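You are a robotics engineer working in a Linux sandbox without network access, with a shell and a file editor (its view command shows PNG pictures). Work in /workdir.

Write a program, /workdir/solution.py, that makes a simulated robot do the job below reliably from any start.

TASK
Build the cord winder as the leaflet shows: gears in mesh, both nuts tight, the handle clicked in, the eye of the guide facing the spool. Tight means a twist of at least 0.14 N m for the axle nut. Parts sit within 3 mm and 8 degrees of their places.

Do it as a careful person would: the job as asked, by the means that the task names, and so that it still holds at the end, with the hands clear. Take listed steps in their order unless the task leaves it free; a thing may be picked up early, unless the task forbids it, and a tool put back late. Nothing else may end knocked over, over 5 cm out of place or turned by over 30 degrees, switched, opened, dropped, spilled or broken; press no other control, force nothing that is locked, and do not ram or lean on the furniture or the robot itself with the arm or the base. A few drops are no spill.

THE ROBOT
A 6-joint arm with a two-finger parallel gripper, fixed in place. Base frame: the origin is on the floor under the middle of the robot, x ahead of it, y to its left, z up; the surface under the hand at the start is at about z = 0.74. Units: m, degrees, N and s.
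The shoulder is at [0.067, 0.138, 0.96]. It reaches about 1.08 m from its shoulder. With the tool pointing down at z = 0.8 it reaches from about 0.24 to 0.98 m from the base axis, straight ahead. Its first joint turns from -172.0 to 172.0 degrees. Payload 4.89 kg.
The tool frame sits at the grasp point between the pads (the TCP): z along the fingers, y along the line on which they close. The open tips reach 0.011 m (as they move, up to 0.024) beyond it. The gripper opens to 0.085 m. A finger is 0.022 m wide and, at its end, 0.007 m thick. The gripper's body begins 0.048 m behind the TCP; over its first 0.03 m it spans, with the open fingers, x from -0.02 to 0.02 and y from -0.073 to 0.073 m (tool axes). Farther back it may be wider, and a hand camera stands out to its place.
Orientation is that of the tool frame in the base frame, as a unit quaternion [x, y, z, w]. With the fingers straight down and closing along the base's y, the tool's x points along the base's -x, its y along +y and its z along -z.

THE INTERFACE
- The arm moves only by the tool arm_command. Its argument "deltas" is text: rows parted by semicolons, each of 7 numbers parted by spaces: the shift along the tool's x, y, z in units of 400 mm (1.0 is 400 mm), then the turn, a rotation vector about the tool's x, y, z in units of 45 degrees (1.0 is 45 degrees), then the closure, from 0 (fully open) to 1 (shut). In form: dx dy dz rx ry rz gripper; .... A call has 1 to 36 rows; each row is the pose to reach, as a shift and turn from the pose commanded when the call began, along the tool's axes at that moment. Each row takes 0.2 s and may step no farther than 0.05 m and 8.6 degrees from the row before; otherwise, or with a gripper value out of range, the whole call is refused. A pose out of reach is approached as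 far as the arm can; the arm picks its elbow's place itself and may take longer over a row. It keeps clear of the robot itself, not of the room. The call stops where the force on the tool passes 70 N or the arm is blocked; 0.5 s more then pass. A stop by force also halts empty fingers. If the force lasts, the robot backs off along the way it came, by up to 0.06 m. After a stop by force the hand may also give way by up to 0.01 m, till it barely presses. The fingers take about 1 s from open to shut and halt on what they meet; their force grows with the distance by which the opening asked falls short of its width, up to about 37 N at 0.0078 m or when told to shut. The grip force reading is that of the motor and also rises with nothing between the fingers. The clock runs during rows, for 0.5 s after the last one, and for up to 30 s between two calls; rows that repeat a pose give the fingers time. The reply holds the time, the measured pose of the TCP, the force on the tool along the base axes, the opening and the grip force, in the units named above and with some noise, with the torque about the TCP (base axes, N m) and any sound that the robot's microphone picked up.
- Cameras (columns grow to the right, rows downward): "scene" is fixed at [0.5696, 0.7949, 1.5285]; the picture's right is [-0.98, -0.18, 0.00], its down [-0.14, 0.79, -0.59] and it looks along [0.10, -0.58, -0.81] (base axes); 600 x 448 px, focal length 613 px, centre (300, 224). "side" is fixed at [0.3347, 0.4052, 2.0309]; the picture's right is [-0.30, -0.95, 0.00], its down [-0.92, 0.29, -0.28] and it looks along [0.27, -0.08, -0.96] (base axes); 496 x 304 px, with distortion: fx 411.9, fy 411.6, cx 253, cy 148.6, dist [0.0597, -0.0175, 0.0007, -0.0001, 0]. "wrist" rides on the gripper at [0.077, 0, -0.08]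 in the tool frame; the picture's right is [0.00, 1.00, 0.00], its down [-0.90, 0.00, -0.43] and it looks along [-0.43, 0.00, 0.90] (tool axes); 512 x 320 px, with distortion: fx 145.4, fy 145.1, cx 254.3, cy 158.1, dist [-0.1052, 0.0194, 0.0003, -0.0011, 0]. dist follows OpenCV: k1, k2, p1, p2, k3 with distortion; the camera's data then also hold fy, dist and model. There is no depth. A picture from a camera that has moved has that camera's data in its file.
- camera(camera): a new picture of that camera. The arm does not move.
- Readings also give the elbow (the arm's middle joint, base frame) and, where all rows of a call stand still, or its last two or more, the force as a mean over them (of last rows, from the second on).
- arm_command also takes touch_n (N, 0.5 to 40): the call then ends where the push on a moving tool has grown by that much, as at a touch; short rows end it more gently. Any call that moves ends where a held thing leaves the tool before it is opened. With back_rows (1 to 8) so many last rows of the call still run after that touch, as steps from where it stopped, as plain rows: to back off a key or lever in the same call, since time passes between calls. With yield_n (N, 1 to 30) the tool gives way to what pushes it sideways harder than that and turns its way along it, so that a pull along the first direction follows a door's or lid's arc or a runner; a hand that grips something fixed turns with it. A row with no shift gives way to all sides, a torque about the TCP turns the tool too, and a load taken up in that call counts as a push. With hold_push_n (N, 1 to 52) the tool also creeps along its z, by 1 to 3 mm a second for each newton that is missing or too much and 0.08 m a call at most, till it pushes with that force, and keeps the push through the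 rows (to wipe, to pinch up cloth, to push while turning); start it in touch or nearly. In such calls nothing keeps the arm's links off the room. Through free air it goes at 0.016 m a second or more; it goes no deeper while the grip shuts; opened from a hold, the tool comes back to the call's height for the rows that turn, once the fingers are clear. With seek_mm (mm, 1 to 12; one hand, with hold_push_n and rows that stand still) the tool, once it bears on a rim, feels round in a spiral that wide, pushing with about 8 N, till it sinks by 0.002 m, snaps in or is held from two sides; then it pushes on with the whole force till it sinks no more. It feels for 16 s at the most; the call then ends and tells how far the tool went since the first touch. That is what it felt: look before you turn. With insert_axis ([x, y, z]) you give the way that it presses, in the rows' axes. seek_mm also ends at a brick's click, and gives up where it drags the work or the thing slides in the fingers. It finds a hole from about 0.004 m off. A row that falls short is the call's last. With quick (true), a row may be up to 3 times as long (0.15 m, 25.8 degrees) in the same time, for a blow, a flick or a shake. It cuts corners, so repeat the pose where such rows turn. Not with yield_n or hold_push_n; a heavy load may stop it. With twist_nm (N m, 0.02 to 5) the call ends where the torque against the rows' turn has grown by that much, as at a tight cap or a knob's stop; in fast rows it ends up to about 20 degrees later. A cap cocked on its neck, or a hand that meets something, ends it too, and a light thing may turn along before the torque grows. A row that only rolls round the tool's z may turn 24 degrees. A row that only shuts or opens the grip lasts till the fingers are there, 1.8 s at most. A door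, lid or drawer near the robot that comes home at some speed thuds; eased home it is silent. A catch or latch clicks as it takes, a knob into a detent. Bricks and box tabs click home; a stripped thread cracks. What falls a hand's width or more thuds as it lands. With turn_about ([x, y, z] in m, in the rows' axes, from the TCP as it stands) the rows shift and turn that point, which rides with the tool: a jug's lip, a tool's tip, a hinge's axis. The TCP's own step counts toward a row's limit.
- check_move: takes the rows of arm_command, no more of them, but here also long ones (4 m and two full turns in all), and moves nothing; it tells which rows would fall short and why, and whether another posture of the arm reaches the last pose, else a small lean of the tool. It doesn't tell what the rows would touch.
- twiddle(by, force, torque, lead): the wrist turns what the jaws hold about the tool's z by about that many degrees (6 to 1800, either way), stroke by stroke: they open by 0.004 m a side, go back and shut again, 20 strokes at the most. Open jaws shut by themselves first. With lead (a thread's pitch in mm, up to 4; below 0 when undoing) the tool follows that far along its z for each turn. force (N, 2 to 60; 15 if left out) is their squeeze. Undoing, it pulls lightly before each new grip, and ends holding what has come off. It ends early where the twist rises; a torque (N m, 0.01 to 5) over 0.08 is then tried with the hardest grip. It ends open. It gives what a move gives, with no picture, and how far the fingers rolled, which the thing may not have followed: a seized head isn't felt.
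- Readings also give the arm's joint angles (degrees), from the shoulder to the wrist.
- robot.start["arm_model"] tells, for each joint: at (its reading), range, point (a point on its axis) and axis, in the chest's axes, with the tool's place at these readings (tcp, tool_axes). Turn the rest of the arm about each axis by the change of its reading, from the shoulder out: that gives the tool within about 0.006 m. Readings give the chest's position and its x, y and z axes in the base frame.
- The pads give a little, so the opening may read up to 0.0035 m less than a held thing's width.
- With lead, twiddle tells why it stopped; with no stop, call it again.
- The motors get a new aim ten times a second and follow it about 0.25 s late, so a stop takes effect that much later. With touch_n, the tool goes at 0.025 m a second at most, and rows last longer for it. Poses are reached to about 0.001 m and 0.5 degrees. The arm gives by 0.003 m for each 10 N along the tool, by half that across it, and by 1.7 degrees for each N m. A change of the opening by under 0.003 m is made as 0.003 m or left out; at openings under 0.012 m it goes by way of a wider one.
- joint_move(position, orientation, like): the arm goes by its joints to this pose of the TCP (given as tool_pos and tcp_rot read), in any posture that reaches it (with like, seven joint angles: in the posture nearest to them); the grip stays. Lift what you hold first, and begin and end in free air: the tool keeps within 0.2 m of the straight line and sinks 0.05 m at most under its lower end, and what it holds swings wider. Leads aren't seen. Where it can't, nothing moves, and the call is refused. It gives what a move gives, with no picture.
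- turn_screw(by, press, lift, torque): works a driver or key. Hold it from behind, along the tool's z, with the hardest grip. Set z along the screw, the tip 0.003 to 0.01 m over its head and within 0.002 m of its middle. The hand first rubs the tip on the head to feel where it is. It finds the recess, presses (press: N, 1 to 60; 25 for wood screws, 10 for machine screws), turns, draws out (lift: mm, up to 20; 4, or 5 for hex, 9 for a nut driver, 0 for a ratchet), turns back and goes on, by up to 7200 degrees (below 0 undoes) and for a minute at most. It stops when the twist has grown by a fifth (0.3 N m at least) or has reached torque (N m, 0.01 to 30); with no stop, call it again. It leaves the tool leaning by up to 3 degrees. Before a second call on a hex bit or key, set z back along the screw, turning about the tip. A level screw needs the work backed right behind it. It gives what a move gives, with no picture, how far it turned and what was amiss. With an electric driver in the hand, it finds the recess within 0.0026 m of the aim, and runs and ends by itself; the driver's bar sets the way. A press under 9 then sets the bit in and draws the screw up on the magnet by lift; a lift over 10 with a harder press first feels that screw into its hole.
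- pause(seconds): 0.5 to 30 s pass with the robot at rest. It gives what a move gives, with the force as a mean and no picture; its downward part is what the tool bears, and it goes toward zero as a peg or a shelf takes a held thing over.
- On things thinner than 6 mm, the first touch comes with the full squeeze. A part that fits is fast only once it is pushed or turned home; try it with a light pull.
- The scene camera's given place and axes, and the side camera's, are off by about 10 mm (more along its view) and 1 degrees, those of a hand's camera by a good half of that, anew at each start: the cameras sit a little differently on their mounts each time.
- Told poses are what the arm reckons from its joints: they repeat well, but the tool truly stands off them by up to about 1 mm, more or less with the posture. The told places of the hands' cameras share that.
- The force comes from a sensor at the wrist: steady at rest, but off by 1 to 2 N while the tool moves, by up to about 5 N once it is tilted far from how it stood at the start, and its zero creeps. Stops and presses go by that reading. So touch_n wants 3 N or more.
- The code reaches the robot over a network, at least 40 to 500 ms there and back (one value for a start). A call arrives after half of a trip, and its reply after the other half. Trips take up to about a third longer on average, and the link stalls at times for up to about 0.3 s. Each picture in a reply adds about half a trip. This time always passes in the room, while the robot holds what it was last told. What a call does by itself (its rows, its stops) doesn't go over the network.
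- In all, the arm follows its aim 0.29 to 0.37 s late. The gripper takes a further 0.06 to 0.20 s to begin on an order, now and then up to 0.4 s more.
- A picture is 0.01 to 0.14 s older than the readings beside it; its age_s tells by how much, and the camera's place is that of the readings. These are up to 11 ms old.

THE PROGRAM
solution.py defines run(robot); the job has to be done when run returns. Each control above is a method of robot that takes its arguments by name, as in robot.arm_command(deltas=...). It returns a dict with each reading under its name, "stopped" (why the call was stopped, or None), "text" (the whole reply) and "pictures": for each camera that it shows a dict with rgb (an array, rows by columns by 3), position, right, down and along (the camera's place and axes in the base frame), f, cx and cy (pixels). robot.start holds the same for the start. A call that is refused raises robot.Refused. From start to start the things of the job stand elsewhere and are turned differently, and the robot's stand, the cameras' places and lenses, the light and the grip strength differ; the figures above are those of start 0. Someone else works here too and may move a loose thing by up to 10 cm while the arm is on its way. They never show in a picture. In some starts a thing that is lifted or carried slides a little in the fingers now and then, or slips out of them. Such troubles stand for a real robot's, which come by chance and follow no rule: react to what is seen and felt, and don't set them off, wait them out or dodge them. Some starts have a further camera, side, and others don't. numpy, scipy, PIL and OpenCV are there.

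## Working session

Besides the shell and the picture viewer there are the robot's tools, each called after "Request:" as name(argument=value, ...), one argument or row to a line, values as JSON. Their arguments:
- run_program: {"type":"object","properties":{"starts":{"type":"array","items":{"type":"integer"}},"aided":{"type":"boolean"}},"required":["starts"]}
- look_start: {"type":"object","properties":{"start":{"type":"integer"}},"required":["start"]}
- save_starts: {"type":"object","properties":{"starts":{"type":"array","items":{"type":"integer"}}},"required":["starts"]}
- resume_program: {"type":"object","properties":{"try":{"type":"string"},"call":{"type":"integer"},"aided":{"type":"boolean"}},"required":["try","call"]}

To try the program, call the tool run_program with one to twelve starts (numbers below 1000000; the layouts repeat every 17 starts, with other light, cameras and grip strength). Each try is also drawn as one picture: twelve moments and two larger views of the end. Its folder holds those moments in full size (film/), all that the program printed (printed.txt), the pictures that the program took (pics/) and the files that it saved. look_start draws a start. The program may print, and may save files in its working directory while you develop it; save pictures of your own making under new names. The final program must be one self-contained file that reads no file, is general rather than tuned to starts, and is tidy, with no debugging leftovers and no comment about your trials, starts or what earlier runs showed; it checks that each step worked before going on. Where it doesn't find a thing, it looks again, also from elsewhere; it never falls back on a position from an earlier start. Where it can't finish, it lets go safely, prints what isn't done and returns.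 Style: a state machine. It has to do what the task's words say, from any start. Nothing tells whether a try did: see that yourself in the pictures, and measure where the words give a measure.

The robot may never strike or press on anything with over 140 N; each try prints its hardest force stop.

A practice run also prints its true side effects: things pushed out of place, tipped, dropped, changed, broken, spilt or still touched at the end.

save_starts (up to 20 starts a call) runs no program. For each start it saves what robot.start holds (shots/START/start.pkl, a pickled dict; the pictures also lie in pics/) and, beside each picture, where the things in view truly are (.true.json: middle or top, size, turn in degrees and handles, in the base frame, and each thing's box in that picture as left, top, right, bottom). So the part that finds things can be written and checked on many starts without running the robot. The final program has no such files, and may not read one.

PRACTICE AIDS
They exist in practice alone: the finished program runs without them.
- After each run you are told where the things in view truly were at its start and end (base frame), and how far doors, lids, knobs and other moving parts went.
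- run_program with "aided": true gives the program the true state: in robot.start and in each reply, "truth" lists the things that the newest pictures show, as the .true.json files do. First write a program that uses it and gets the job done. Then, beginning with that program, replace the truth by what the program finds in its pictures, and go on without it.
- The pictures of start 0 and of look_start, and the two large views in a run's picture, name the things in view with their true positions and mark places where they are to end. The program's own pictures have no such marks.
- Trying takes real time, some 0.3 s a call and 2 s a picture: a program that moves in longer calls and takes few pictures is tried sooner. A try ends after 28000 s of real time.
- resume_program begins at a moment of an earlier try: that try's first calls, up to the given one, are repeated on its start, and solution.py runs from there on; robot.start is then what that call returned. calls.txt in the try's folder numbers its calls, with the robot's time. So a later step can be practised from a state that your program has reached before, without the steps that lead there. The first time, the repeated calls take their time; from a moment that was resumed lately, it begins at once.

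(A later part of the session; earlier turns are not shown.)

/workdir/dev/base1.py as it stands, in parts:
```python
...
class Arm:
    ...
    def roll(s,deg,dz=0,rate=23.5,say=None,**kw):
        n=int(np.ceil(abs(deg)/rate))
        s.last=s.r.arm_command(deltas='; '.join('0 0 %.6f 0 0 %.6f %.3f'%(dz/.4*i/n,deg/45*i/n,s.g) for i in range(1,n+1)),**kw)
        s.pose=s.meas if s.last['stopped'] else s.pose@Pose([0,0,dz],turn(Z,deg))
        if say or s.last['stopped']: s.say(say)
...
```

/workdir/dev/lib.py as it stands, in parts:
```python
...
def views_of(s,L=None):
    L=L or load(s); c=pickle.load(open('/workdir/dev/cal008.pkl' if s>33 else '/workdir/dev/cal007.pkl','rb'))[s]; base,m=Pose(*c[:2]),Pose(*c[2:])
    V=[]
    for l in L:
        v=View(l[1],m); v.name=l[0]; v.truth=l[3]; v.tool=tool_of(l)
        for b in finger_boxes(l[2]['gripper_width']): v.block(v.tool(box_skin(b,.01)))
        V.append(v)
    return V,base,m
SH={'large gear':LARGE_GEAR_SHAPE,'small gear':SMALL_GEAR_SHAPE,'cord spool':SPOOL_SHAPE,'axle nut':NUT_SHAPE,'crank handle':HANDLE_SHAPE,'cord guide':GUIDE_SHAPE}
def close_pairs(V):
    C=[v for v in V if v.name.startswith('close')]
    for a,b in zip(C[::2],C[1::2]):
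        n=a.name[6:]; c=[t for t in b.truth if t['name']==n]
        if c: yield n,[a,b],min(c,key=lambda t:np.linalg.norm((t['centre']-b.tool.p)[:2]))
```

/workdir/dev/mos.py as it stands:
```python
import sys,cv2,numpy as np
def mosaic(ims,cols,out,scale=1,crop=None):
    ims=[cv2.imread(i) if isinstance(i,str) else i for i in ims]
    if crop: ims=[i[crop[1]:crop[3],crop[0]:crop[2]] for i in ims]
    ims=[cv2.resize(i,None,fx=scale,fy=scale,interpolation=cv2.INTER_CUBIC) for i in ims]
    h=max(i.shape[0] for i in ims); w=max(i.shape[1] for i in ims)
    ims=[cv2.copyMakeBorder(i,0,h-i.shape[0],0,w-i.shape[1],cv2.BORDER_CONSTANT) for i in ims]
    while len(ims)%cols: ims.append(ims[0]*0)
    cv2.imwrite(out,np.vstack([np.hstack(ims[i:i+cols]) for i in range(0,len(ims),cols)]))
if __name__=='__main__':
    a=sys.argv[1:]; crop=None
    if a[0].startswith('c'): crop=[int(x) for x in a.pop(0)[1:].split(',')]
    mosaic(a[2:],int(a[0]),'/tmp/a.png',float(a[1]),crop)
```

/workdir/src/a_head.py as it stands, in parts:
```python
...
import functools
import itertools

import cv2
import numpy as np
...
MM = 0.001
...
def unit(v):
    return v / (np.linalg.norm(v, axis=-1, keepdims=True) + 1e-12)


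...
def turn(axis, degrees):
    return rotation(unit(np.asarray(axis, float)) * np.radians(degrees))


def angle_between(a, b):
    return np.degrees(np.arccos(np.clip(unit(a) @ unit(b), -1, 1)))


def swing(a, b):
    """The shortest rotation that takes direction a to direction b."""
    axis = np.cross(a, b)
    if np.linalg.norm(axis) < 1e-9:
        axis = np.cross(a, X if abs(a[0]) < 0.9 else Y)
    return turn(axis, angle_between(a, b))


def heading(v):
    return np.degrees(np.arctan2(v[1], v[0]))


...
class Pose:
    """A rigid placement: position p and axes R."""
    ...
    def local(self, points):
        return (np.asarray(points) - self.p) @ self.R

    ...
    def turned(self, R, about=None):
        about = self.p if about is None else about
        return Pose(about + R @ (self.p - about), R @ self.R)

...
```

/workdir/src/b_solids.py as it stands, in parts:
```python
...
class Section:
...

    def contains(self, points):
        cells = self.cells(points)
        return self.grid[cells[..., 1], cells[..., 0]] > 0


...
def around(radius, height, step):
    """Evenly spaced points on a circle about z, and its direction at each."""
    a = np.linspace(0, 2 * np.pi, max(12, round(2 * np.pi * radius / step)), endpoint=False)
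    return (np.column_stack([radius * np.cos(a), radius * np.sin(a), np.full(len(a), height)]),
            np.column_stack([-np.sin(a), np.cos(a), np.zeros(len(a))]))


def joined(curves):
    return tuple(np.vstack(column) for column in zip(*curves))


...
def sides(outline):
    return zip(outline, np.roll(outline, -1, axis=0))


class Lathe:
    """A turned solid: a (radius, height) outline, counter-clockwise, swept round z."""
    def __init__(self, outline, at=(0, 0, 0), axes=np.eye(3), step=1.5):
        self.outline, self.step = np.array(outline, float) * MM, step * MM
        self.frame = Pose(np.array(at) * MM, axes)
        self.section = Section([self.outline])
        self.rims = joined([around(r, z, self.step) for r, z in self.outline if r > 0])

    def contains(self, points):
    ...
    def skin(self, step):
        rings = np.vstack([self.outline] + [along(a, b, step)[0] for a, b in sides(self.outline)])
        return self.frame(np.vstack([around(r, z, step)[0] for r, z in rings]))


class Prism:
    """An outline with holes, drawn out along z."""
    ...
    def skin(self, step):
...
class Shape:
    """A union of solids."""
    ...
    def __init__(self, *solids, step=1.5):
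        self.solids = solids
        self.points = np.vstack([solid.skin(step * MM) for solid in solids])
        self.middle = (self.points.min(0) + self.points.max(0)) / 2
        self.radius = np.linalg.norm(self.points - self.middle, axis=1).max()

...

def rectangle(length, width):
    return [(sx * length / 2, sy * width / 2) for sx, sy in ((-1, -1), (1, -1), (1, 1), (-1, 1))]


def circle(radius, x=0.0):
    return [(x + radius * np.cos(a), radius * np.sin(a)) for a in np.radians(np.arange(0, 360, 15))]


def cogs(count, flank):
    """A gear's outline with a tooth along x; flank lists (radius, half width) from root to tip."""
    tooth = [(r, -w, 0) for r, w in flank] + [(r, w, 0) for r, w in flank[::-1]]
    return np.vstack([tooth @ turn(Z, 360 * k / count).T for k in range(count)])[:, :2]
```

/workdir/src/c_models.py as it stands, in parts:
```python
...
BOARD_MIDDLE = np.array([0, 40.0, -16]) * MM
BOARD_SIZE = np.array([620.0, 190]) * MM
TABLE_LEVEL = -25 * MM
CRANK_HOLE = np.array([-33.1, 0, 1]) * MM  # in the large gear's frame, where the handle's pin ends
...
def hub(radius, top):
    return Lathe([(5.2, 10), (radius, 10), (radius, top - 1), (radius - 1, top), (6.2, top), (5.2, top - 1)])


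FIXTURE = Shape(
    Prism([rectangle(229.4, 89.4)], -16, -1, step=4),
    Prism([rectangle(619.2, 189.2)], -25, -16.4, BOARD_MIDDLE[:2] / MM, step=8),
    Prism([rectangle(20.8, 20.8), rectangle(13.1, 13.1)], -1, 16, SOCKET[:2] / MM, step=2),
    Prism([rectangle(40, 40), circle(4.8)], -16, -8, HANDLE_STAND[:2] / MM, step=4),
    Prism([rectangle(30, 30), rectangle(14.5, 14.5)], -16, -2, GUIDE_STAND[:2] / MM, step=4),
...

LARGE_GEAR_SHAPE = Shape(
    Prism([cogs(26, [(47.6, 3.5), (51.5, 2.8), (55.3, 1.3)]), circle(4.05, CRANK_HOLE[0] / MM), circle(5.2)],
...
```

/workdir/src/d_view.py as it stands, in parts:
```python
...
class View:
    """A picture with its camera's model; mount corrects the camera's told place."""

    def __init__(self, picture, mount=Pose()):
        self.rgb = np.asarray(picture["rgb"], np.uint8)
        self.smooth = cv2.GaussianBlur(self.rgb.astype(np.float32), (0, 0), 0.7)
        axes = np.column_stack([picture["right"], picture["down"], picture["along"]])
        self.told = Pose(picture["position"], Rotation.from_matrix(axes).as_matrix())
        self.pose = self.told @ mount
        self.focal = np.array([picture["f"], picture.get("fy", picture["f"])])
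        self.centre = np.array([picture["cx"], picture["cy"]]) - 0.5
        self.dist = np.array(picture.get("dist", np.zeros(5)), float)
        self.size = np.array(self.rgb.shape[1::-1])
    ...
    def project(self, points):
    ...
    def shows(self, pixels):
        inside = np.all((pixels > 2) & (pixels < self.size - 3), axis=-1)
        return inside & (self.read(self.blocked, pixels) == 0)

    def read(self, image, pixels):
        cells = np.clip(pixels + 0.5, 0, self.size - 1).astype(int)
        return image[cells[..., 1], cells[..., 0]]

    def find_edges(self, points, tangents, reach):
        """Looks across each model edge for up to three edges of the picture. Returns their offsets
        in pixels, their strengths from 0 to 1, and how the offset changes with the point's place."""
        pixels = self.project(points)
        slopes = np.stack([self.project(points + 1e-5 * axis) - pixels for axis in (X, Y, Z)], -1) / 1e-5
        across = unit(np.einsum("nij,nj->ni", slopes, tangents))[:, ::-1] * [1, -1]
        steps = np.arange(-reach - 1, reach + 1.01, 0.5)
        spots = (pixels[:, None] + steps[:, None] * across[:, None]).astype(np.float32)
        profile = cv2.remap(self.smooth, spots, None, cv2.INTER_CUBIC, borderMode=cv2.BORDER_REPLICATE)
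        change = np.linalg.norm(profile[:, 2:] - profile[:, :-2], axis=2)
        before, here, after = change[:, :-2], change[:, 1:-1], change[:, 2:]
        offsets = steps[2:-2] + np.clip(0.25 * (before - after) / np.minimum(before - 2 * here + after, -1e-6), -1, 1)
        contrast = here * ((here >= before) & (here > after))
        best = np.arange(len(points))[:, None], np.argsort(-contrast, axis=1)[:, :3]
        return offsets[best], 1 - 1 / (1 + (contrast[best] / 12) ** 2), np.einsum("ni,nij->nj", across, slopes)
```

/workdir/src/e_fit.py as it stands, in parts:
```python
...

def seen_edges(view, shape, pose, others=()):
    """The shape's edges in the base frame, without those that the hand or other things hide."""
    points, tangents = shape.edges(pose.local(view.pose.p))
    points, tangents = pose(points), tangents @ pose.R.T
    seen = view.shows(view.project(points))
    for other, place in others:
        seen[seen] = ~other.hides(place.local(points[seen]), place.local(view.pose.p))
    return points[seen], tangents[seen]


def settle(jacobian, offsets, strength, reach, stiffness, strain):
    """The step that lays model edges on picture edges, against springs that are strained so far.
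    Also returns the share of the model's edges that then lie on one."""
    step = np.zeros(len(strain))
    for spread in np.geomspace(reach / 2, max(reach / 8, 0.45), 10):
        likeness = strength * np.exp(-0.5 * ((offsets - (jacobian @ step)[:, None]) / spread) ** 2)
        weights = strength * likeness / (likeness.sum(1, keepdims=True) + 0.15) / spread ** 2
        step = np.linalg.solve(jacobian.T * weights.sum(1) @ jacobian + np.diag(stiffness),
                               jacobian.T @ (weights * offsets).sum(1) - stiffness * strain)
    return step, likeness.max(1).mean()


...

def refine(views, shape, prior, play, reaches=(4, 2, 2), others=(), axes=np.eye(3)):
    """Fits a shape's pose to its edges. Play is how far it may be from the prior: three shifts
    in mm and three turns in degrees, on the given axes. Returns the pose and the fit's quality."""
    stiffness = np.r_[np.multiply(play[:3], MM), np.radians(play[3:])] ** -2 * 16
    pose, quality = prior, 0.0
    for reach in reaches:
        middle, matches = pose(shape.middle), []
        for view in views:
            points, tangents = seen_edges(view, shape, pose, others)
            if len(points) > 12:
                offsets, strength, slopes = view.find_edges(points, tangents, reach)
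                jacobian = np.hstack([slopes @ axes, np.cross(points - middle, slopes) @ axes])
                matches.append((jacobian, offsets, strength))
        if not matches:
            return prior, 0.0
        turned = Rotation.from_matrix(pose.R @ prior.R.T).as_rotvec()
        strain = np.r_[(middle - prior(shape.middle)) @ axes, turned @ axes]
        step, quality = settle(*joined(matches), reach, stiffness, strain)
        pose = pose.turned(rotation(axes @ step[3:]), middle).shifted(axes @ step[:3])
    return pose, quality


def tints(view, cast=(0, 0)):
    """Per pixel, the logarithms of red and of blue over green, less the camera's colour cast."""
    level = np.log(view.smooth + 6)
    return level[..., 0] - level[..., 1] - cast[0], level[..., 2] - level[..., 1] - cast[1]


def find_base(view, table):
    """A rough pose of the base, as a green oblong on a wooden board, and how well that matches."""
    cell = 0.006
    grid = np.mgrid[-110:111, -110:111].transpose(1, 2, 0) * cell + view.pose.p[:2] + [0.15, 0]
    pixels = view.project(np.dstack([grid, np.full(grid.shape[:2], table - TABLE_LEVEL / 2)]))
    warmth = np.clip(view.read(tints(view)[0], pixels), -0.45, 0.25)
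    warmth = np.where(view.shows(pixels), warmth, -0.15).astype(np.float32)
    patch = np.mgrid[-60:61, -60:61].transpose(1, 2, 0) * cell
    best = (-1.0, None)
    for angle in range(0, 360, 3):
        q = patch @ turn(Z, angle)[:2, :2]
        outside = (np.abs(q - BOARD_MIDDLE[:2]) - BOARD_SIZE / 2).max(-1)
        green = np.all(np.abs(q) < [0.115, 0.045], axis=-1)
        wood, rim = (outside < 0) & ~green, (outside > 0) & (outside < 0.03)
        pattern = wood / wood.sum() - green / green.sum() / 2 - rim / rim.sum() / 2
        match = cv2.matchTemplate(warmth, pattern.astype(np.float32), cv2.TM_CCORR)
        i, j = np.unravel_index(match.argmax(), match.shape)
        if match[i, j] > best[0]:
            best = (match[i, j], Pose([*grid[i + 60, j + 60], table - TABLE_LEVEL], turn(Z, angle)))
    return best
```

View /tmp/a.png

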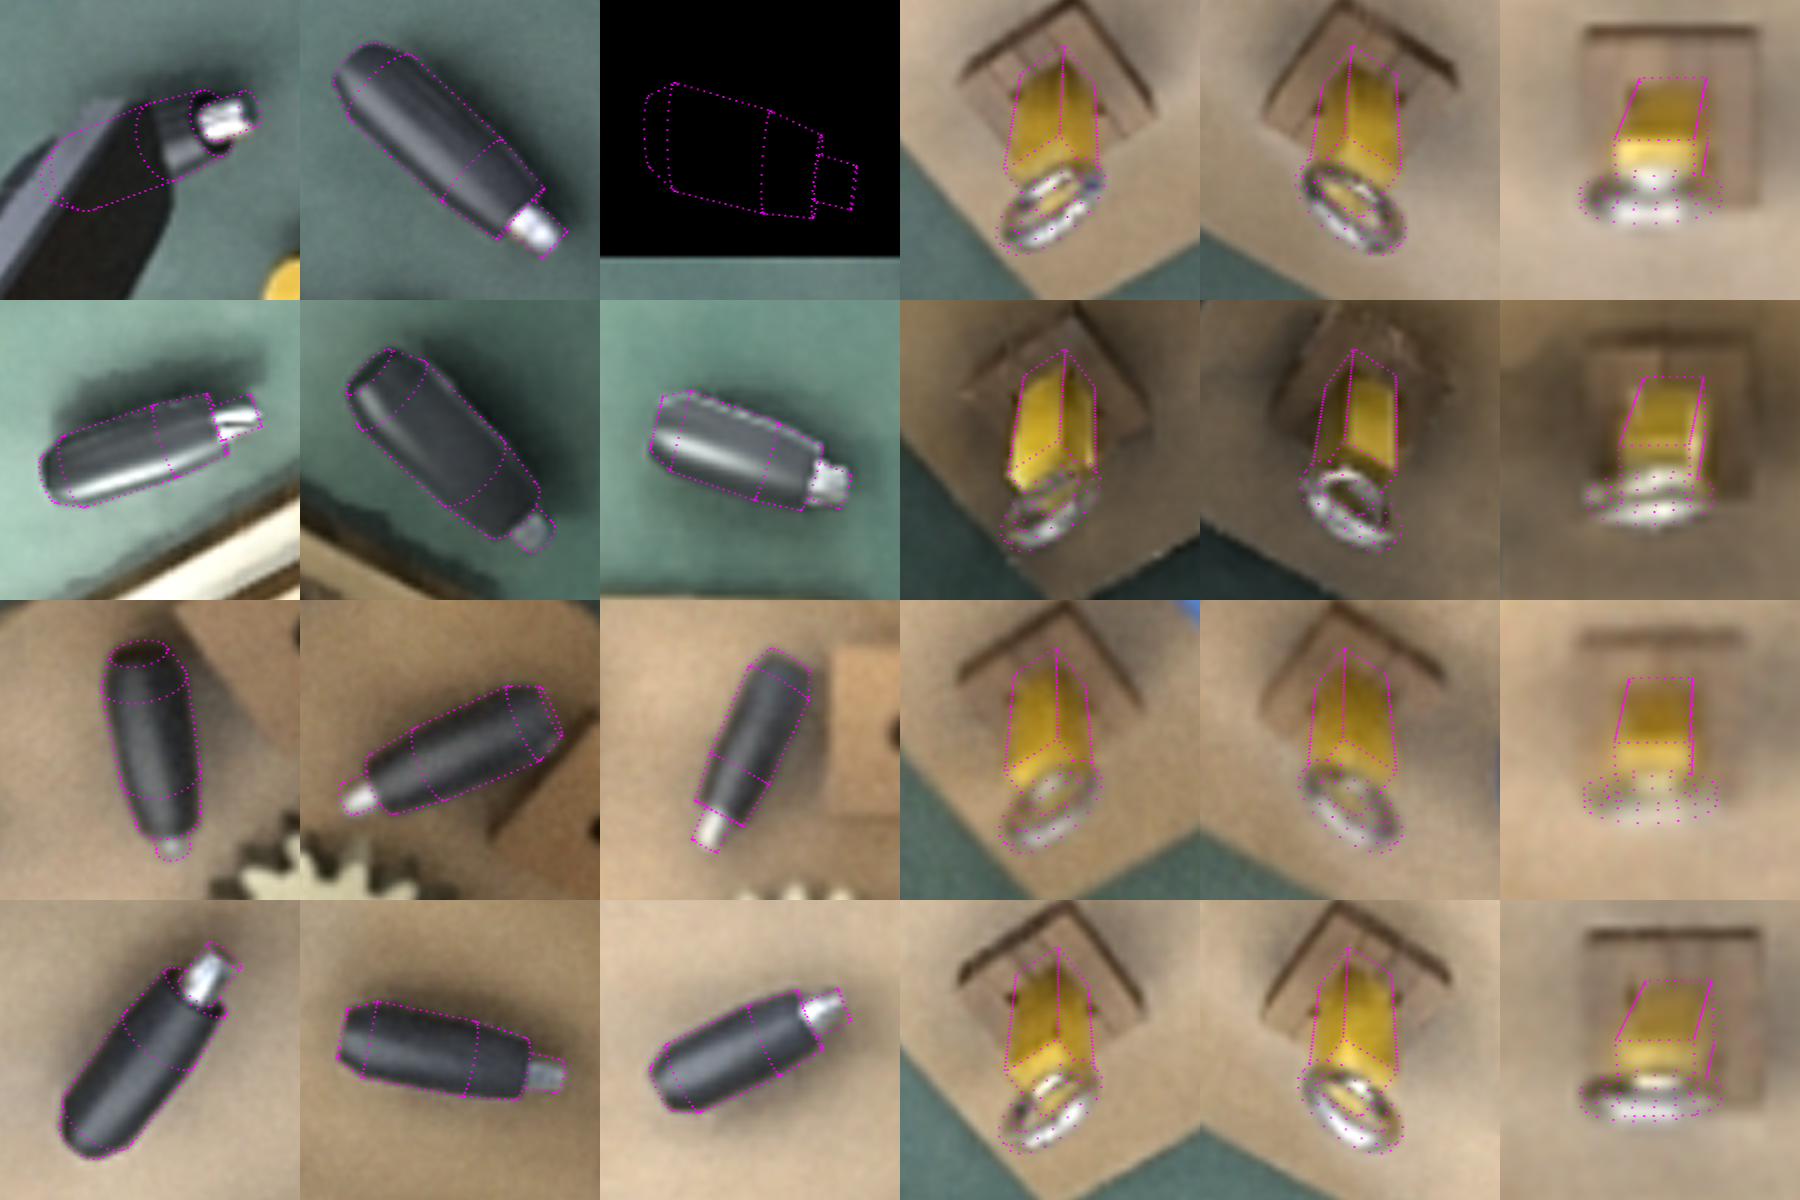

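```bash
cd /workdir; python3 - <<'E'
s=open('src/b_solids.py').read()
s=s.replace('''        self.rims = joined([around(r, z, self.step) for r, z in self.outline if r > 0])
''','''        bends = [angle_between(*pair) for pair in sides(self.outline - np.roll(self.outline, 1, axis=0))]
        self.rims = joined([around(r, z, self.step) for (r, z), bend in zip(self.outline, bends) if r and bend > 30])
''')
s=s.replace("self.middle = (self.points.min(0) + self.points.max(0)) / 2","self.middle = self.points[:, 2].mean() * Z")
s=s.replace('''def rectangle(''','''class Terrain:
    """The height of whatever stands on the table, on a grid."""

    CELL, COUNT = 0.002, 700

    def __init__(self, middle, heights=None):
        self.middle = middle
        self.heights = np.full((self.COUNT, self.COUNT), middle[2], np.float32) if heights is None else heights

    def cells(self, points):
        cells = np.clip((points[..., :2] - self.middle[:2]) / self.CELL + self.COUNT / 2, 0, self.COUNT - 1)
        return cells[..., 0].astype(int), cells[..., 1].astype(int)

    def under(self, points):
        return self.heights[self.cells(points)]

    def headroom(self, points):
        """How far a body's points could sink before one of them lands."""
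        return (points[..., 2] - self.under(points)).min(-1)

    def hides(self, points, eye):
        rays = points[:, None] + unit(eye - points)[:, None] * np.geomspace(0.002, 0.09, 14)[:, None]
        return self.headroom(rays) < 0

    def adding(self, *bodies):
        heights = self.heights.copy()
        for points in bodies:
            np.maximum.at(heights, self.cells(points), points[:, 2].astype(np.float32))
        return Terrain(self.middle, heights)

    def widened(self, margin):
        return Terrain(self.middle, cv2.dilate(self.heights, disc(margin / self.CELL)))


def disc(radius):
    steps = np.arange(-round(radius), round(radius) + 1)
    return (np.hypot(steps, steps[:, None]) < radius + 0.5).astype(np.uint8)


def rectangle(''')
open('src/b_solids.py','w').write(s)

s=open('src/c_models.py').read()
i=s.index('LARGE_GEAR_SHAPE =')
s=s[:i]+'''@dataclass
class Kind:
    """What is known of a sort of part. Its frame has z along its axis, and the origin in its foot."""

    name: str
    shape: Shape
    colour: tuple           # lowest and highest tone, see View.tone
    width: float            # where it is gripped
    grip_level: float       # how high on its axis it is gripped
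    blob: float             # radius of the patch of colour that it shows from above
    rests: tuple = (0, 90)  # tilts at which it can lie on a flat top
    period: float = 0.0     # the turn after which its outline repeats; 0 for a round part
    reversible: bool = False


BRASS = (-0.1, -3, -3), (0.42, -0.38, 3)

LARGE_GEAR = Kind(
    "large gear",
    Shape(Prism([cogs(26, [(47.6, 3.5), (51.5, 2.8), (55.3, 1.3)]), circle(4.05, CRANK_HOLE[0] / MM), circle(5.2)],
                0, 10, step=3), hub(12, 28)),
    ((-0.06, -0.32, -0.3), (0.08, -0.11, 3)), 0.024, 0.021, 0.042, rests=(0, 157), period=360 / 26)
SMALL_GEAR = Kind(
    "small gear",
    Shape(Prism([cogs(12, [(19.5, 3.5), (23.5, 2.8), (27.2, 1.3)]), circle(5.2)], 0, 10, step=2), hub(8.9, 62)),
    ((0.48, -0.45, -3), (3, 0.15, 3)), 0.018, 0.048, 0.019, rests=(0, 109), period=360 / 12)
SPOOL = Kind(
    "spool",
    Shape(Lathe([(9.4, 0.3), (27, 0.3), (27, 3), (14, 3), (14, 45), (27, 45), (27, 47.7), (9.4, 47.7)], step=2)),
    ((-3, 0.17, -3), (-0.14, 3, 3)), 0.054, 0.0463, 0.024, reversible=True)
NUT = Kind(
    "nut", Shape(Lathe([(3.1, 0.4), (12.8, 0.4), (12.8, 11.6), (3.1, 11.6)])),
    BRASS, 0.026, 0.007, 0.011, reversible=True)
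HANDLE = Kind(
    "handle", Shape(Lathe([(0, 0), (3.8, 0), (3.9, 9), (7, 9), (8.4, 21), (8.4, 43), (5.5, 49), (0, 49)])),
    ((-0.11, -0.06, -3), (0.08, 0.16, -0.2)), 0.017, 0.032, 0.011)
GUIDE = Kind(
    "guide",
    Shape(Prism([rectangle(11.7, 11.7)], 0, 45),
          Lathe([(7, -1), (10.1, -1), (10.1, 1), (7, 1)], (0, 0, 54), turn(Y, 90), step=3)),
    BRASS, 0.012, 0.033, 0.010, period=180)


'''
open('src/c_models.py','w').write(s)

s=open('src/a_head.py').read()
s=s.replace("import itertools\n","import itertools\nfrom dataclasses import dataclass\n")
open('src/a_head.py','w').write(s)

s=open('src/d_view.py').read()
s=s.replace('''    """A picture with its camera's model; mount corrects the camera's told place."""

    def __init__(self, picture, mount=Pose()):
''','''    """A picture with its camera's model; mount and cast correct the camera's told place and its colours."""

    def __init__(self, picture, mount=Pose(), cast=np.zeros(3)):
        self.cast = cast
''')
s=s.replace('''    def find_edges(''','''    def tone(self, pixels):
        """The logarithms of red over green, of blue over green, and of green."""
        return np.log(self.read(self.smooth, pixels) + 6) @ [[1, 0, 0], [-1, -1, 1], [0, 1, 0]] - self.cast

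    def likeness(self, pixels, colour):
        """From 0 to 1, how surely the pixels have this colour."""
        tone = self.tone(pixels)
        return np.clip((np.minimum(tone - colour[0], colour[1] - tone) / [0.06, 0.08, 0.3]).min(-1) + 0.5, 0, 1)

    @functools.cached_property
    def grain(self):
        """Per pixel, the direction of a nearby edge as a vector at twice its angle, longer if it is clear."""
        level = np.log(self.smooth + 20)
        dx, dy = (cv2.Sobel(level, -1, *order, scale=1 / 8) for order in ((1, 0), (0, 1)))
        xx, yy, xy = (cv2.GaussianBlur(product.sum(2), (0, 0), 0.6) for product in (dx * dx, dy * dy, dx * dy))
        scale = 0.5 * (xx + yy) + cv2.GaussianBlur(xx + yy, (0, 0), 2.0) + 0.03 ** 2
        return (np.dstack([yy - xx, -2 * xy]) / scale[..., None]).astype(np.float16)

    def find_edges(''')
open('src/d_view.py','w').write(s)

s=open('src/e_fit.py').read()
i=s.index('def seen_edges'); j=s.index('def settle')
s=s[:i]+'''def seen_edges(view, shape, pose, terrain=None, most=2000):
    """The shape's edges in the base frame, without those that the hand or the terrain hides."""
    points, tangents = shape.edges(pose.local(view.pose.p), most)
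    points, tangents = pose(points), tangents @ pose.R.T
    seen = view.sees(points, terrain)
    return points[seen], tangents[seen]


'''+s[j:]
s=s.replace("def refine(views, shape, prior, play, reaches=(4, 2, 2), others=(), axes=np.eye(3)):","def refine(views, shape, prior, play, terrain, reaches=(4, 2, 2), axes=np.eye(3)):").replace("seen_edges(view, shape, pose, others)","seen_edges(view, shape, pose, terrain)")
i=s.index('def tints'); j=s.index('def find_base')
s=s[:i]+'''def agreement(views, kind, pose, terrain, shifts=np.zeros((1, 3))):
    """For each shift of the pose, how well the pictures show the part's edges and its colour there."""
    edges, colours = [np.zeros((len(shifts), 8))], [np.zeros((len(shifts), 4))]
    middle, body = pose(kind.shape.middle), pose(kind.shape.core)
    for view in views:
        slide = (view.project(middle + shifts) - view.project(middle))[:, None]
        points, tangents = seen_edges(view, kind.shape, pose, terrain, most=230)
        pixels = view.project(points)
        cosine, sine = unit(view.project(points + 1e-4 * tangents) - pixels).T
        grain = view.read(view.grain, pixels + slide)
        edges.append(grain[..., 0] * (cosine ** 2 - sine ** 2) + grain[..., 1] * 2 * cosine * sine)
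        colours.append(view.likeness(view.project(body[view.sees(body, terrain)]) + slide, kind.colour))
    return np.hstack(edges).mean(1) * np.interp(np.hstack(colours).mean(1), [0, 0.4, 1], [0.3, 0.85, 1])


def attitudes(kind, may_lean):
    """Orientations in which a part may rest, close enough together for a fit to start from."""
    leans = (15, 30, 45) if may_lean and kind.width > 0.017 else ()
    spins = np.linspace(0, kind.period, int(np.ceil(np.sqrt(kind.period) / 1.7)) or 1, endpoint=False)
    for tilt in kind.rests + leans:
        directions = np.arange(0, 360, 360 if tilt == 0 else 30 if tilt < 50 else 12)
        for direction, spin in itertools.product(directions, spins if tilt == 0 else spins[:2]):
            yield turn(Z, direction) @ turn(Y, tilt) @ turn(Z, spin if tilt == 0 else spin * len(spins) / 2)


def search(views, kind, spot, terrain):
    """The pose in which a part best explains the pictures near a spot, and its agreement with them."""
    shape, trials = kind.shape, []
    places = np.c_[np.mgrid[-4:5, -4:5].reshape(2, -1).T * 0.003 + spot[:2], np.zeros(81)]
    ground = Terrain(terrain.middle, cv2.erode(terrain.heights, disc(1)))
    uneven = np.ptp(ground.under(spot + around(shape.radius, 0, 0.004)[0])) > 0.003
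    for R in attitudes(kind, uneven):
        middles = places - ground.headroom(places[:, None] + (shape.hull - shape.middle) @ R.T)[:, None] * Z
        usual = np.median(middles, axis=0)
        scores = agreement(views, kind, Pose(usual - R @ shape.middle, R), terrain, middles - usual)
        trials.append((scores.max(), Pose(middles[scores.argmax()] - R @ shape.middle, R)))
    trials.sort(key=lambda trial: -trial[0])
    return max((follow(views, kind, pose, terrain) for _, pose in trials[:5]), key=lambda fit: fit[1])


def follow(views, kind, pose, terrain):
    """Corrects a nearly right pose of a resting part; returns it with its agreement with the pictures."""
    pose, _ = refine(views, kind.shape, pose, (4, 4, 2, 12, 12, 12), terrain)
    if kind.reversible and pose.tilt > 90:
        pose = pose.turned(turn(pose.R[:, 0], 180), pose(kind.shape.middle))
    if np.radians(pose.tilt) * kind.blob < 0.0016:
        level = pose.turned(swing(pose.axis, Z), pose(kind.shape.middle))
        pose, _ = refine(views, kind.shape, level, (4, 4, 2, 0.001, 0.001, 12), terrain, (2, 2))
    return pose, agreement(views, kind, pose, terrain)[0]


def ground_plan(views, points, colour):
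    """For each view and each point, how surely it shows the colour, and whether it is in the picture."""
    pixels = [view.project(points) for view in views]
    shown = np.array([view.shows(spots) for view, spots in zip(views, pixels)])
    return np.array([view.likeness(spots, colour) for view, spots in zip(views, pixels)]) * shown, shown


'''+s[j:]
s=s.replace("np.clip(view.read(tints(view)[0], pixels), -0.45, 0.25)","np.clip(view.tone(pixels)[..., 0], -0.45, 0.25)")
open('src/e_fit.py','w').write(s)
s=open('src/d_view.py').read()
s=s.replace('''    def read(self''','''    def sees(self, points, terrain=None):
        shown = self.shows(self.project(points))
        return shown if terrain is None else shown & ~terrain.hides(points, self.pose.p)

    def read(self''')
open('src/d_view.py','w').write(s)
s=open('src/b_solids.py').read()
s=s.replace('''    def contains(self, points):
        return np.any(''','''    @functools.cached_property
    def core(self):
        """Some points well inside the shape."""
        points = np.random.default_rng(0).uniform(self.points.min(0), self.points.max(0), (2000, 3))
        return points[self.contains(points[:, None] + np.vstack([X, -X, Y, -Y, Z, -Z]) * MM).all(1)][:50]

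    @functools.cached_property
    def hull(self):
        """Points on the surface, a few millimetres apart."""
        return np.vstack([solid.skin(self.radius / 5) for solid in self.solids])

    def contains(self, points):
        return np.any(''')
open('src/b_solids.py','w').write(s)
E
cat > src/f_bench.py <<'E'
# ---------------------------------------------------------------- what is known of the workplace

CONVINCING = 0.3  # the agreement with the pictures from which a part counts as seen


@dataclass(eq=False)
class Part:
    name: str
    kind: Kind
    seat: np.ndarray = None  # where its foot belongs, in the base's frame
    pose: Pose = None        # None while it is not known where it is
    mounted: bool = False


class Bench:
    """The fixture, the leaflet, the parts, and whatever else stands on the table."""

    def __init__(self, base, parts):
        self.base, self.parts = base, parts
        self.fixed = Terrain(base(TABLE_LEVEL * Z)).adding(base(FIXTURE.points))
        self.clutter = np.zeros(self.fixed.heights.shape, bool)

    def terrain(self, without=None):
        return self.fixed.adding(*(part.pose(part.kind.shape.points) for part in self.parts
                                   if part.pose and part is not without))

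    def grid(self, cell, length, width):
        """Points on the table, in rows and columns about the board's middle."""
        plan = np.mgrid[-length / 2:length / 2:cell, -width / 2:width / 2:cell, 0:1].transpose(1, 2, 3, 0)[:, :, 0]
        return self.base(plan + BOARD_MIDDLE * [1, 1, 0] + TABLE_LEVEL * Z)

    def map_surroundings(self, views):
        """Finds the leaflet, which leans back from a foot behind the board, and marks as clutter
        every other wide place beside the board where no picture shows the bare table."""
        cell = 0.004
        grid = self.grid(cell, 1.3, 0.8)
        beyond = (np.abs(self.base.local(grid) - BOARD_MIDDLE)[..., :2] - BOARD_SIZE / 2).max(-1)
        verge = grid[(beyond > 0.015) & (beyond < 0.03)]
        tone = np.median(np.vstack([view.tone(view.project(verge[view.sees(verge)])) for view in views]), axis=0)
        likeness, shown = ground_plan(views, grid, (tone - [0.1, 0.09, 3], tone + [0.09, 0.09, 3]))
        bare = np.max([cv2.blur(layer, (2, 2)) for layer in likeness], axis=0).astype(np.float32)
        leaflet = self.find_leaflet(grid, bare, cell)
        covered = (bare < 0.5) & shown.any(0) & (beyond > 0.005)
        if leaflet:
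            sheet = np.mgrid[-0.215:0.215:0.0013, 0:0.28:0.0013].reshape(2, -1).T
            self.fixed = self.fixed.adding(leaflet(np.c_[sheet, 2 * (0.14 - np.abs(sheet[:, 1] - 0.14))]))
            covered &= np.any(np.abs(leaflet.local(grid) - 0.14 * Y) > [0.23, 0.16, 1], axis=-1)
        covered = cv2.morphologyEx(covered.astype(np.uint8), cv2.MORPH_OPEN, disc(0.032 / cell))
        self.clutter = self.fixed.adding(grid[covered > 0] + Z).widened(0.01).heights > self.base.p[2] + 0.5
        self.dbg = bare, covered, leaflet

    def find_leaflet(self, grid, bare, cell):
        """The middle of the leaflet's foot, with y pointing behind it; None if there is no such foot."""
        patch = np.mgrid[-60:61, -35:36].transpose(1, 2, 0) * cell
        behind = self.base.local(grid[60:-60, 35:-35])
        best = (0.5, None)
        for angle in range(-30, 31):
            x, y = (patch @ turn(Z, angle)[:2, :2]).transpose(2, 0, 1)
            sheet = (abs(x) < 0.2) & (y > 0) & (y < 0.03)
            table = (abs(x) < 0.225) & (y > -0.012) & (y < 0.03) & ~sheet
            match = cv2.matchTemplate(bare, np.float32(table / table.sum() - sheet / sheet.sum()), cv2.TM_CCORR)
            match *= (behind[..., 1] > 0.135) & (np.abs(behind[..., 0]) < 0.25)
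            i, j = np.unravel_index(match.argmax(), match.shape)
            if match[i, j] > best[0]:
                best = (match[i, j], Pose(grid[i + 60, j + 35], self.base.R @ turn(Z, angle)))
        print(round(best[0], 2), end=" ")
        return best[1]

    def colour_spots(self, views, part):
        """The likeliest places for a part, by patches of its colour."""
        cell, kind = 0.003, part.kind
        grid = self.grid(cell, 1.05, 0.6)
        grid[..., 2] = np.minimum(self.terrain(part).under(grid), self.base.p[2] + 0.01) + 0.008
        likeness, shown = ground_plan(views, grid, kind.colour)
        weights = shown / np.array([((grid - view.pose.p) ** 2).sum(-1) ** 2 for view in views])
        evidence = (likeness * weights).sum(0) / (weights.sum(0) + 1)
        inner, outer = (cv2.filter2D(evidence, -1, disc(r / cell) / disc(r / cell).sum())
                        for r in (kind.blob, 2 * kind.blob + 0.01))
        merit = (inner - outer) * (self.fixed.under(grid) < self.base.p[2] + 0.003)
        for other in self.parts:
            if other.pose and other is not part and other.kind.colour == kind.colour:
                merit[np.linalg.norm((grid - other.pose(other.kind.shape.middle))[..., :2], axis=-1) < 0.017] = 0
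        for _ in range(4):
            best = np.unravel_index(merit.argmax(), merit.shape)
            if merit[best] > 0.08:
                self.merit = merit[best]
                yield grid[best]
            merit[np.linalg.norm((grid - grid[best])[..., :2], axis=-1) < kind.blob + 0.012] = 0

    def nearest_views(self, views, spot, terrain):
        seeing = [view for view in views if view.sees(spot + around(0.01, 0.005, 0.01)[0], terrain).mean() > 0.7]
        return sorted(seeing, key=lambda view: np.linalg.norm(view.pose.p - spot))[:3]


E
cd dev; python3 - <<'E'
s=open('lib.py').read()
i=s.index('SH={'); j=s.index('def close_pairs')
s=s[:i]+"KD={'large gear':LARGE_GEAR,'small gear':SMALL_GEAR,'cord spool':SPOOL,'axle nut':NUT,'crank handle':HANDLE,'cord guide':GUIDE}; SH={k:v.shape for k,v in KD.items()}\ndef mid(k): return (k.shape.points.min(0)+k.shape.points.max(0))/2\n"+s[j:]
s=s.replace("    return V,base,m\n","""    P=base(np.array([[x,y,0] for x in np.arange(-.1,.07,.005) for y in (-.03,.03)])); Q=base(np.array([[x,y,-.016] for x in np.arange(-.25,.25,.01) for y in (.055,.09,.125)]))
    cast=np.mean([np.median(np.vstack([v.tone(v.project(p[v.sees(p)])) for v in V[1:7]]),0) for p in (P,Q)],0)-[-.10,-.175,0]
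    for v in V: v.cast=cast
    return V,base,m
""")
open('lib.py','w').write(s)
E
cat > t_leaf.py <<'E'
from lib import *
T={34:(0.956,0.307,-103),35:(0.985,0.193,-90),36:(0.999,0.184,-86),37:(1.002,.318,-96),40:(.953,.389,-89),42:(1.006,.282,-84),45:(.947,.202,-83),46:(.995,.279,-91),47:(.99,.284,-92),48:(1.048,.17,-86),49:(.893,.162,-95),50:(.962,.235,-89)}
ims=[]
for s in range(34,51):
    V,b,m=views_of(s); B=Bench(b,[]); B.map_surroundings(V[:9]); bare,cov,lf=B.dbg
    print(s,lf and (b.local(lf.p)*1e3,round(heading(lf.R[:,0]))),(lf.local([*T[s][:2],.74])*1e3,T[s][2]) if s in T else '')
    g=B.grid(.004,1.3,.8); im=np.dstack([bare*255,bare*255,cov*255]).astype(np.uint8); im[...,0]=np.clip((B.fixed.under(g)-.74)*4000,0,255); ims.append(im)
mosaic(ims,9,'/tmp/a.png')
E
time python3 t_leaf.py
```

```text
0.73 34 (array([-98., 220., -25.]), -103) (array([18.58, 95.59, -0.88]), -103)
0.76 35 (array([ 94., 192., -25.]), -90) (array([13.43, 96.21, -1.46]), -90)
0.73 36 (array([ 26., 208., -25.]), -86) (array([-4.28, 94.25, -2.14]), -86)
0.75 37 (array([-38., 212., -25.]), -96) (array([ 9.96, 94.42, -1.63]), -96)
0.67 38 (array([-118.,  192.,  -25.]), -95) 
0.71 39 (array([-106.,  208.,  -25.]), -98) 
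0.74 40 (array([-102.,  208.,  -25.]), -90) (array([12.52, 98.34, -1.46]), -89)
0.75 41 (array([-78., 204., -25.]), -98) 
0.79 42 (array([ 38., 216., -25.]), -84) (array([-11.2 ,  94.96,  -1.09]), -84)
0.77 43 (array([-90., 208., -25.]), -81) 
0.7 44 (array([-134.,  192.,  -25.]), -93) 
0.73 45 (array([ 50., 204., -25.]), -83) (array([10.52, 95.3 , -0.42]), -83)
0.73 46 (array([-98., 204., -25.]), -91) (array([18.69, 95.47, -2.21]), -91)
0.69 47 (array([-54., 200., -25.]), -92) (array([16.68, 92.46, -0.97]), -92)
0.73 48 (array([ 30., 204., -25.]), -87) (array([ 4.45, 96.75, -0.72]), -86)
0.74 49 (array([ 74., 200., -25.]), -96) (array([ 3.43, 97.  , -1.17]), -95)
0.77 50 (array([-46., 220., -25.]), -90) (array([10.36, 94.76, -1.57]), -89)
real	0m4.482s
user	0m6.067s
sys	0m0.234s
```

View /tmp/a.png

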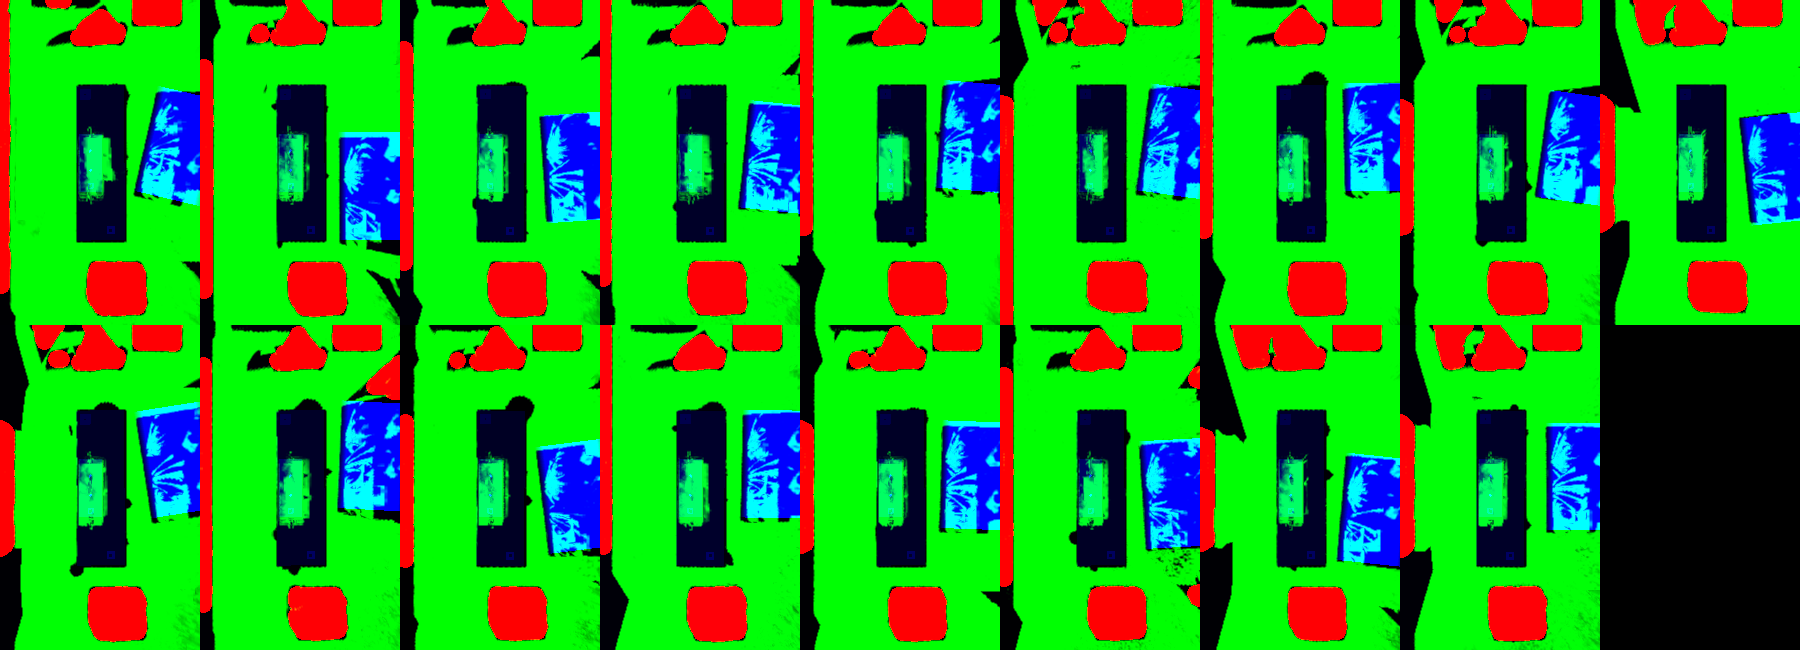

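```bash
cd /workdir; sed -i 's/(abs(x) < 0.2) & (y > 0)/(abs(x) < 0.215) \& (y > 0)/; s/(abs(x) < 0.225) & (y > -0.012)/(abs(x) < 0.24) \& (y > -0.012)/; s/mgrid\[-0.215:0.215/mgrid[-0.225:0.225/; s/\[0.23, 0.16, 1\]/[0.24, 0.16, 1]/' src/f_bench.py; cd dev; python3 t_leaf.py | awk '{print $2,$(NF-3),$(NF-2)}' | tr '\n' ';'; sed -i '/print(round(best/d' ../src/f_bench.py
cat > t_find.py <<'E'
from lib import *
import time
SS=[int(a) for a in sys.argv[1:]] or range(34,51)
good={};bad={}
for s in SS:
    V,b,m=views_of(s); names=['large gear','cord spool','small gear','cord guide','axle nut','axle nut','crank handle']
    parts=[Part(n,KD[n]) for n in names]; B=Bench(b,parts); W=V[:9]; B.map_surroundings(W); t0=time.process_time()
    TT={(t['name'],tuple(t['centre'])):t for t in V[8].truth+V[2].truth}
    for p in parts:
        ter=B.terrain(p); best=None
        for k,spot in enumerate(B.colour_spots(W,p)):
            vv=B.nearest_views(W,spot,ter)
            if not vv: continue
            pose,q=search(vv,p.kind,spot,ter); c=pose(mid(p.kind))
            t=min((t for t in TT.values() if t['name']==p.name),key=lambda t:np.linalg.norm(t['centre']-c)); e=np.linalg.norm(t['centre']-c)*1e3
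            if e<6 and abs(pose.tilt-t['tilt'])<15:
                good.setdefault(p.name,[]).append((q,B.merit,k,e))
                if best is None: best=pose
            else: bad.setdefault(p.name,[]).append((round(q,2),round(B.merit,2),k,s,(b.local(c)*1e3).round().tolist(),round(pose.tilt),round(e)))
        if best is None: print('MISSED',s,p.name)
        p.pose=best
    print(s,'%.1f'%(time.process_time()-t0),end='; ')
print()
for n in good: g=np.array(good[n]); print(n,'q',np.sort(g[:,0])[:5],'med %.2f'%np.median(g[:,0]),'merit',np.sort(g[:,1])[:3],'rank',g[:,2].max(),'err %.1f'%g[:,3].max())
for n in bad: print(n,[tuple(float(y) if isinstance(y,np.floating) else y for y in x) for x in sorted(bad[n],reverse=True)[:5]])
E
export OMP_NUM_THREADS=1 OPENBLAS_NUM_THREADS=1; time python3 t_find.py
```

```text
34 (array([-1.81, 94.99,;35 (array([-2.57, 96.21,;36 (array([-5.92, 94.16,;37 , 93.59,;38 (array([-98., 192.,;39 (array([-86., 204.,;40 (array([-3.48, 98.34,;41 (array([-78., 204.,;42 (array([-3.24, 94.12,;43 (array([-66., 212.,;44 (array([-118., 192.,;45 (array([-3.08, 96.72,;46 1.03, 95.23,;47 91.9 ,;48 (array([-3.54, 97.17,;49 (array([-2.84, 96.23,;50 (array([-1.64, 94.76,;34 20.1; MISSED 35 cord guide
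35 22.0; 36 22.9; MISSED 37 cord guide
37 21.0; MISSED 38 cord guide
38 20.9; MISSED 39 cord guide
39 15.7; MISSED 40 cord guide
40 21.4; MISSED 41 cord guide
41 22.5; MISSED 42 cord guide
42 18.8; MISSED 43 cord guide
43 19.2; MISSED 44 cord guide
MISSED 44 axle nut
44 21.4; MISSED 45 cord guide
45 21.1; MISSED 46 cord guide
46 20.2; MISSED 47 cord guide
47 20.4; MISSED 48 crank handle
48 21.1; MISSED 49 cord guide
MISSED 49 axle nut
MISSED 49 axle nut
49 20.6; MISSED 50 cord guide
50 21.9; 
large gear q [0.34 0.34 0.35 0.36 0.37] med 0.41 merit [0.5  0.51 0.51] rank 0.0 err 2.5
cord spool q [0.67 0.71 0.72 0.72 0.73] med 0.76 merit [0.49 0.53 0.57] rank 0.0 err 2.7
small gear q [0.43 0.48 0.48 0.49 0.5 ] med 0.51 merit [0.64 0.64 0.65] rank 0.0 err 3.0
cord guide q [0.2  0.23 0.25] med 0.23 merit [0.44 0.46 0.5 ] rank 3.0 err 2.3
axle nut q [0.31 0.33 0.35 0.4  0.46] med 0.59 merit [0.35 0.4  0.4 ] rank 3.0 err 2.7
crank handle q [0.23 0.23 0.33 0.33 0.34] med 0.43 merit [0.11 0.17 0.19] rank 3.0 err 2.2
large gear [(0.18, 0.18, 1, 34, [-267.0, 50.0, 0.0], 148, 42), (0.15, 0.17, 1, 41, [-168.0, 105.0, 26.0], 51, 67), (0.15, 0.14, 1, 38, [-174.0, 103.0, 33.0], 52, 58), (0.14, 0.19, 1, 42, [-221.0, 99.0, 32.0], 51, 52), (0.14, 0.15, 3, 46, [-307.0, 50.0, -7.0], 151, 37)]
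cord spool [(0.53, 0.39, 2, 43, [68.0, 147.0, 11.0], 36, 20), (0.4, 0.4, 2, 45, [51.0, 144.0, 13.0], 29, 16), (0.31, 0.36, 3, 50, [-480.0, -157.0, -2.0], 6, 497), (0.31, 0.34, 2, 42, [-479.0, -155.0, -1.0], 6, 718), (0.3, 0.36, 2, 49, [-482.0, -157.0, -2.0], 6, 659)]
small gear [(0.29, 0.23, 2, 48, [204.0, -92.0, -7.0], 106, 33), (0.26, 0.26, 1, 48, [239.0, -111.0, -8.0], 107, 66), (0.25, 0.39, 1, 41, [93.0, 169.0, -0.0], 103, 45), (0.25, 0.3, 1, 35, [52.0, 126.0, 23.0], 26, 13), (0.25, 0.24, 1, 42, [91.0, 95.0, 1.0], 115, 13)]
cord guide [(0.38, 0.64, 1, 37, [268.0, 77.0, 30.0], 0, 16), (0.31, 0.49, 2, 38, [-479.0, 119.0, 8.0], 0, 750), (0.3, 0.72, 1, 35, [-220.0, -57.0, -11.0], 99, 510), (0.3, 0.51, 1, 44, [-481.0, 122.0, 8.0], 0, 752), (0.3, 0.5, 2, 45, [-480.0, 119.0, 9.0], 0, 751)]
axle nut [(0.45, 0.71, 0, 49, [313.0, 9.0, -14.0], 0, 1), (0.45, 0.71, 0, 49, [313.0, 9.0, -14.0], 0, 1), (0.37, 0.49, 2, 36, [-486.0, 125.0, -12.0], 90, 346), (0.37, 0.49, 1, 36, [-486.0, 125.0, -12.0], 90, 346), (0.36, 0.48, 2, 45, [-489.0, 125.0, -11.0], 88, 427)]
crank handle [(0.41, 0.29, 2, 48, [192.0, 214.0, -5.0], 98, 523), (0.39, 0.39, 2, 34, [21.0, 193.0, -9.0], 88, 214), (0.39, 0.23, 3, 48, [133.0, 209.0, -5.0], 102, 468), (0.36, 0.41, 1, 37, [71.0, 200.0, -10.0], 83, 455), (0.34, 0.36, 2, 44, [-301.0, 202.0, -11.0], 98, 294)]
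real	5m56.464s
user	5m55.358s
sys	0m0.176s
```

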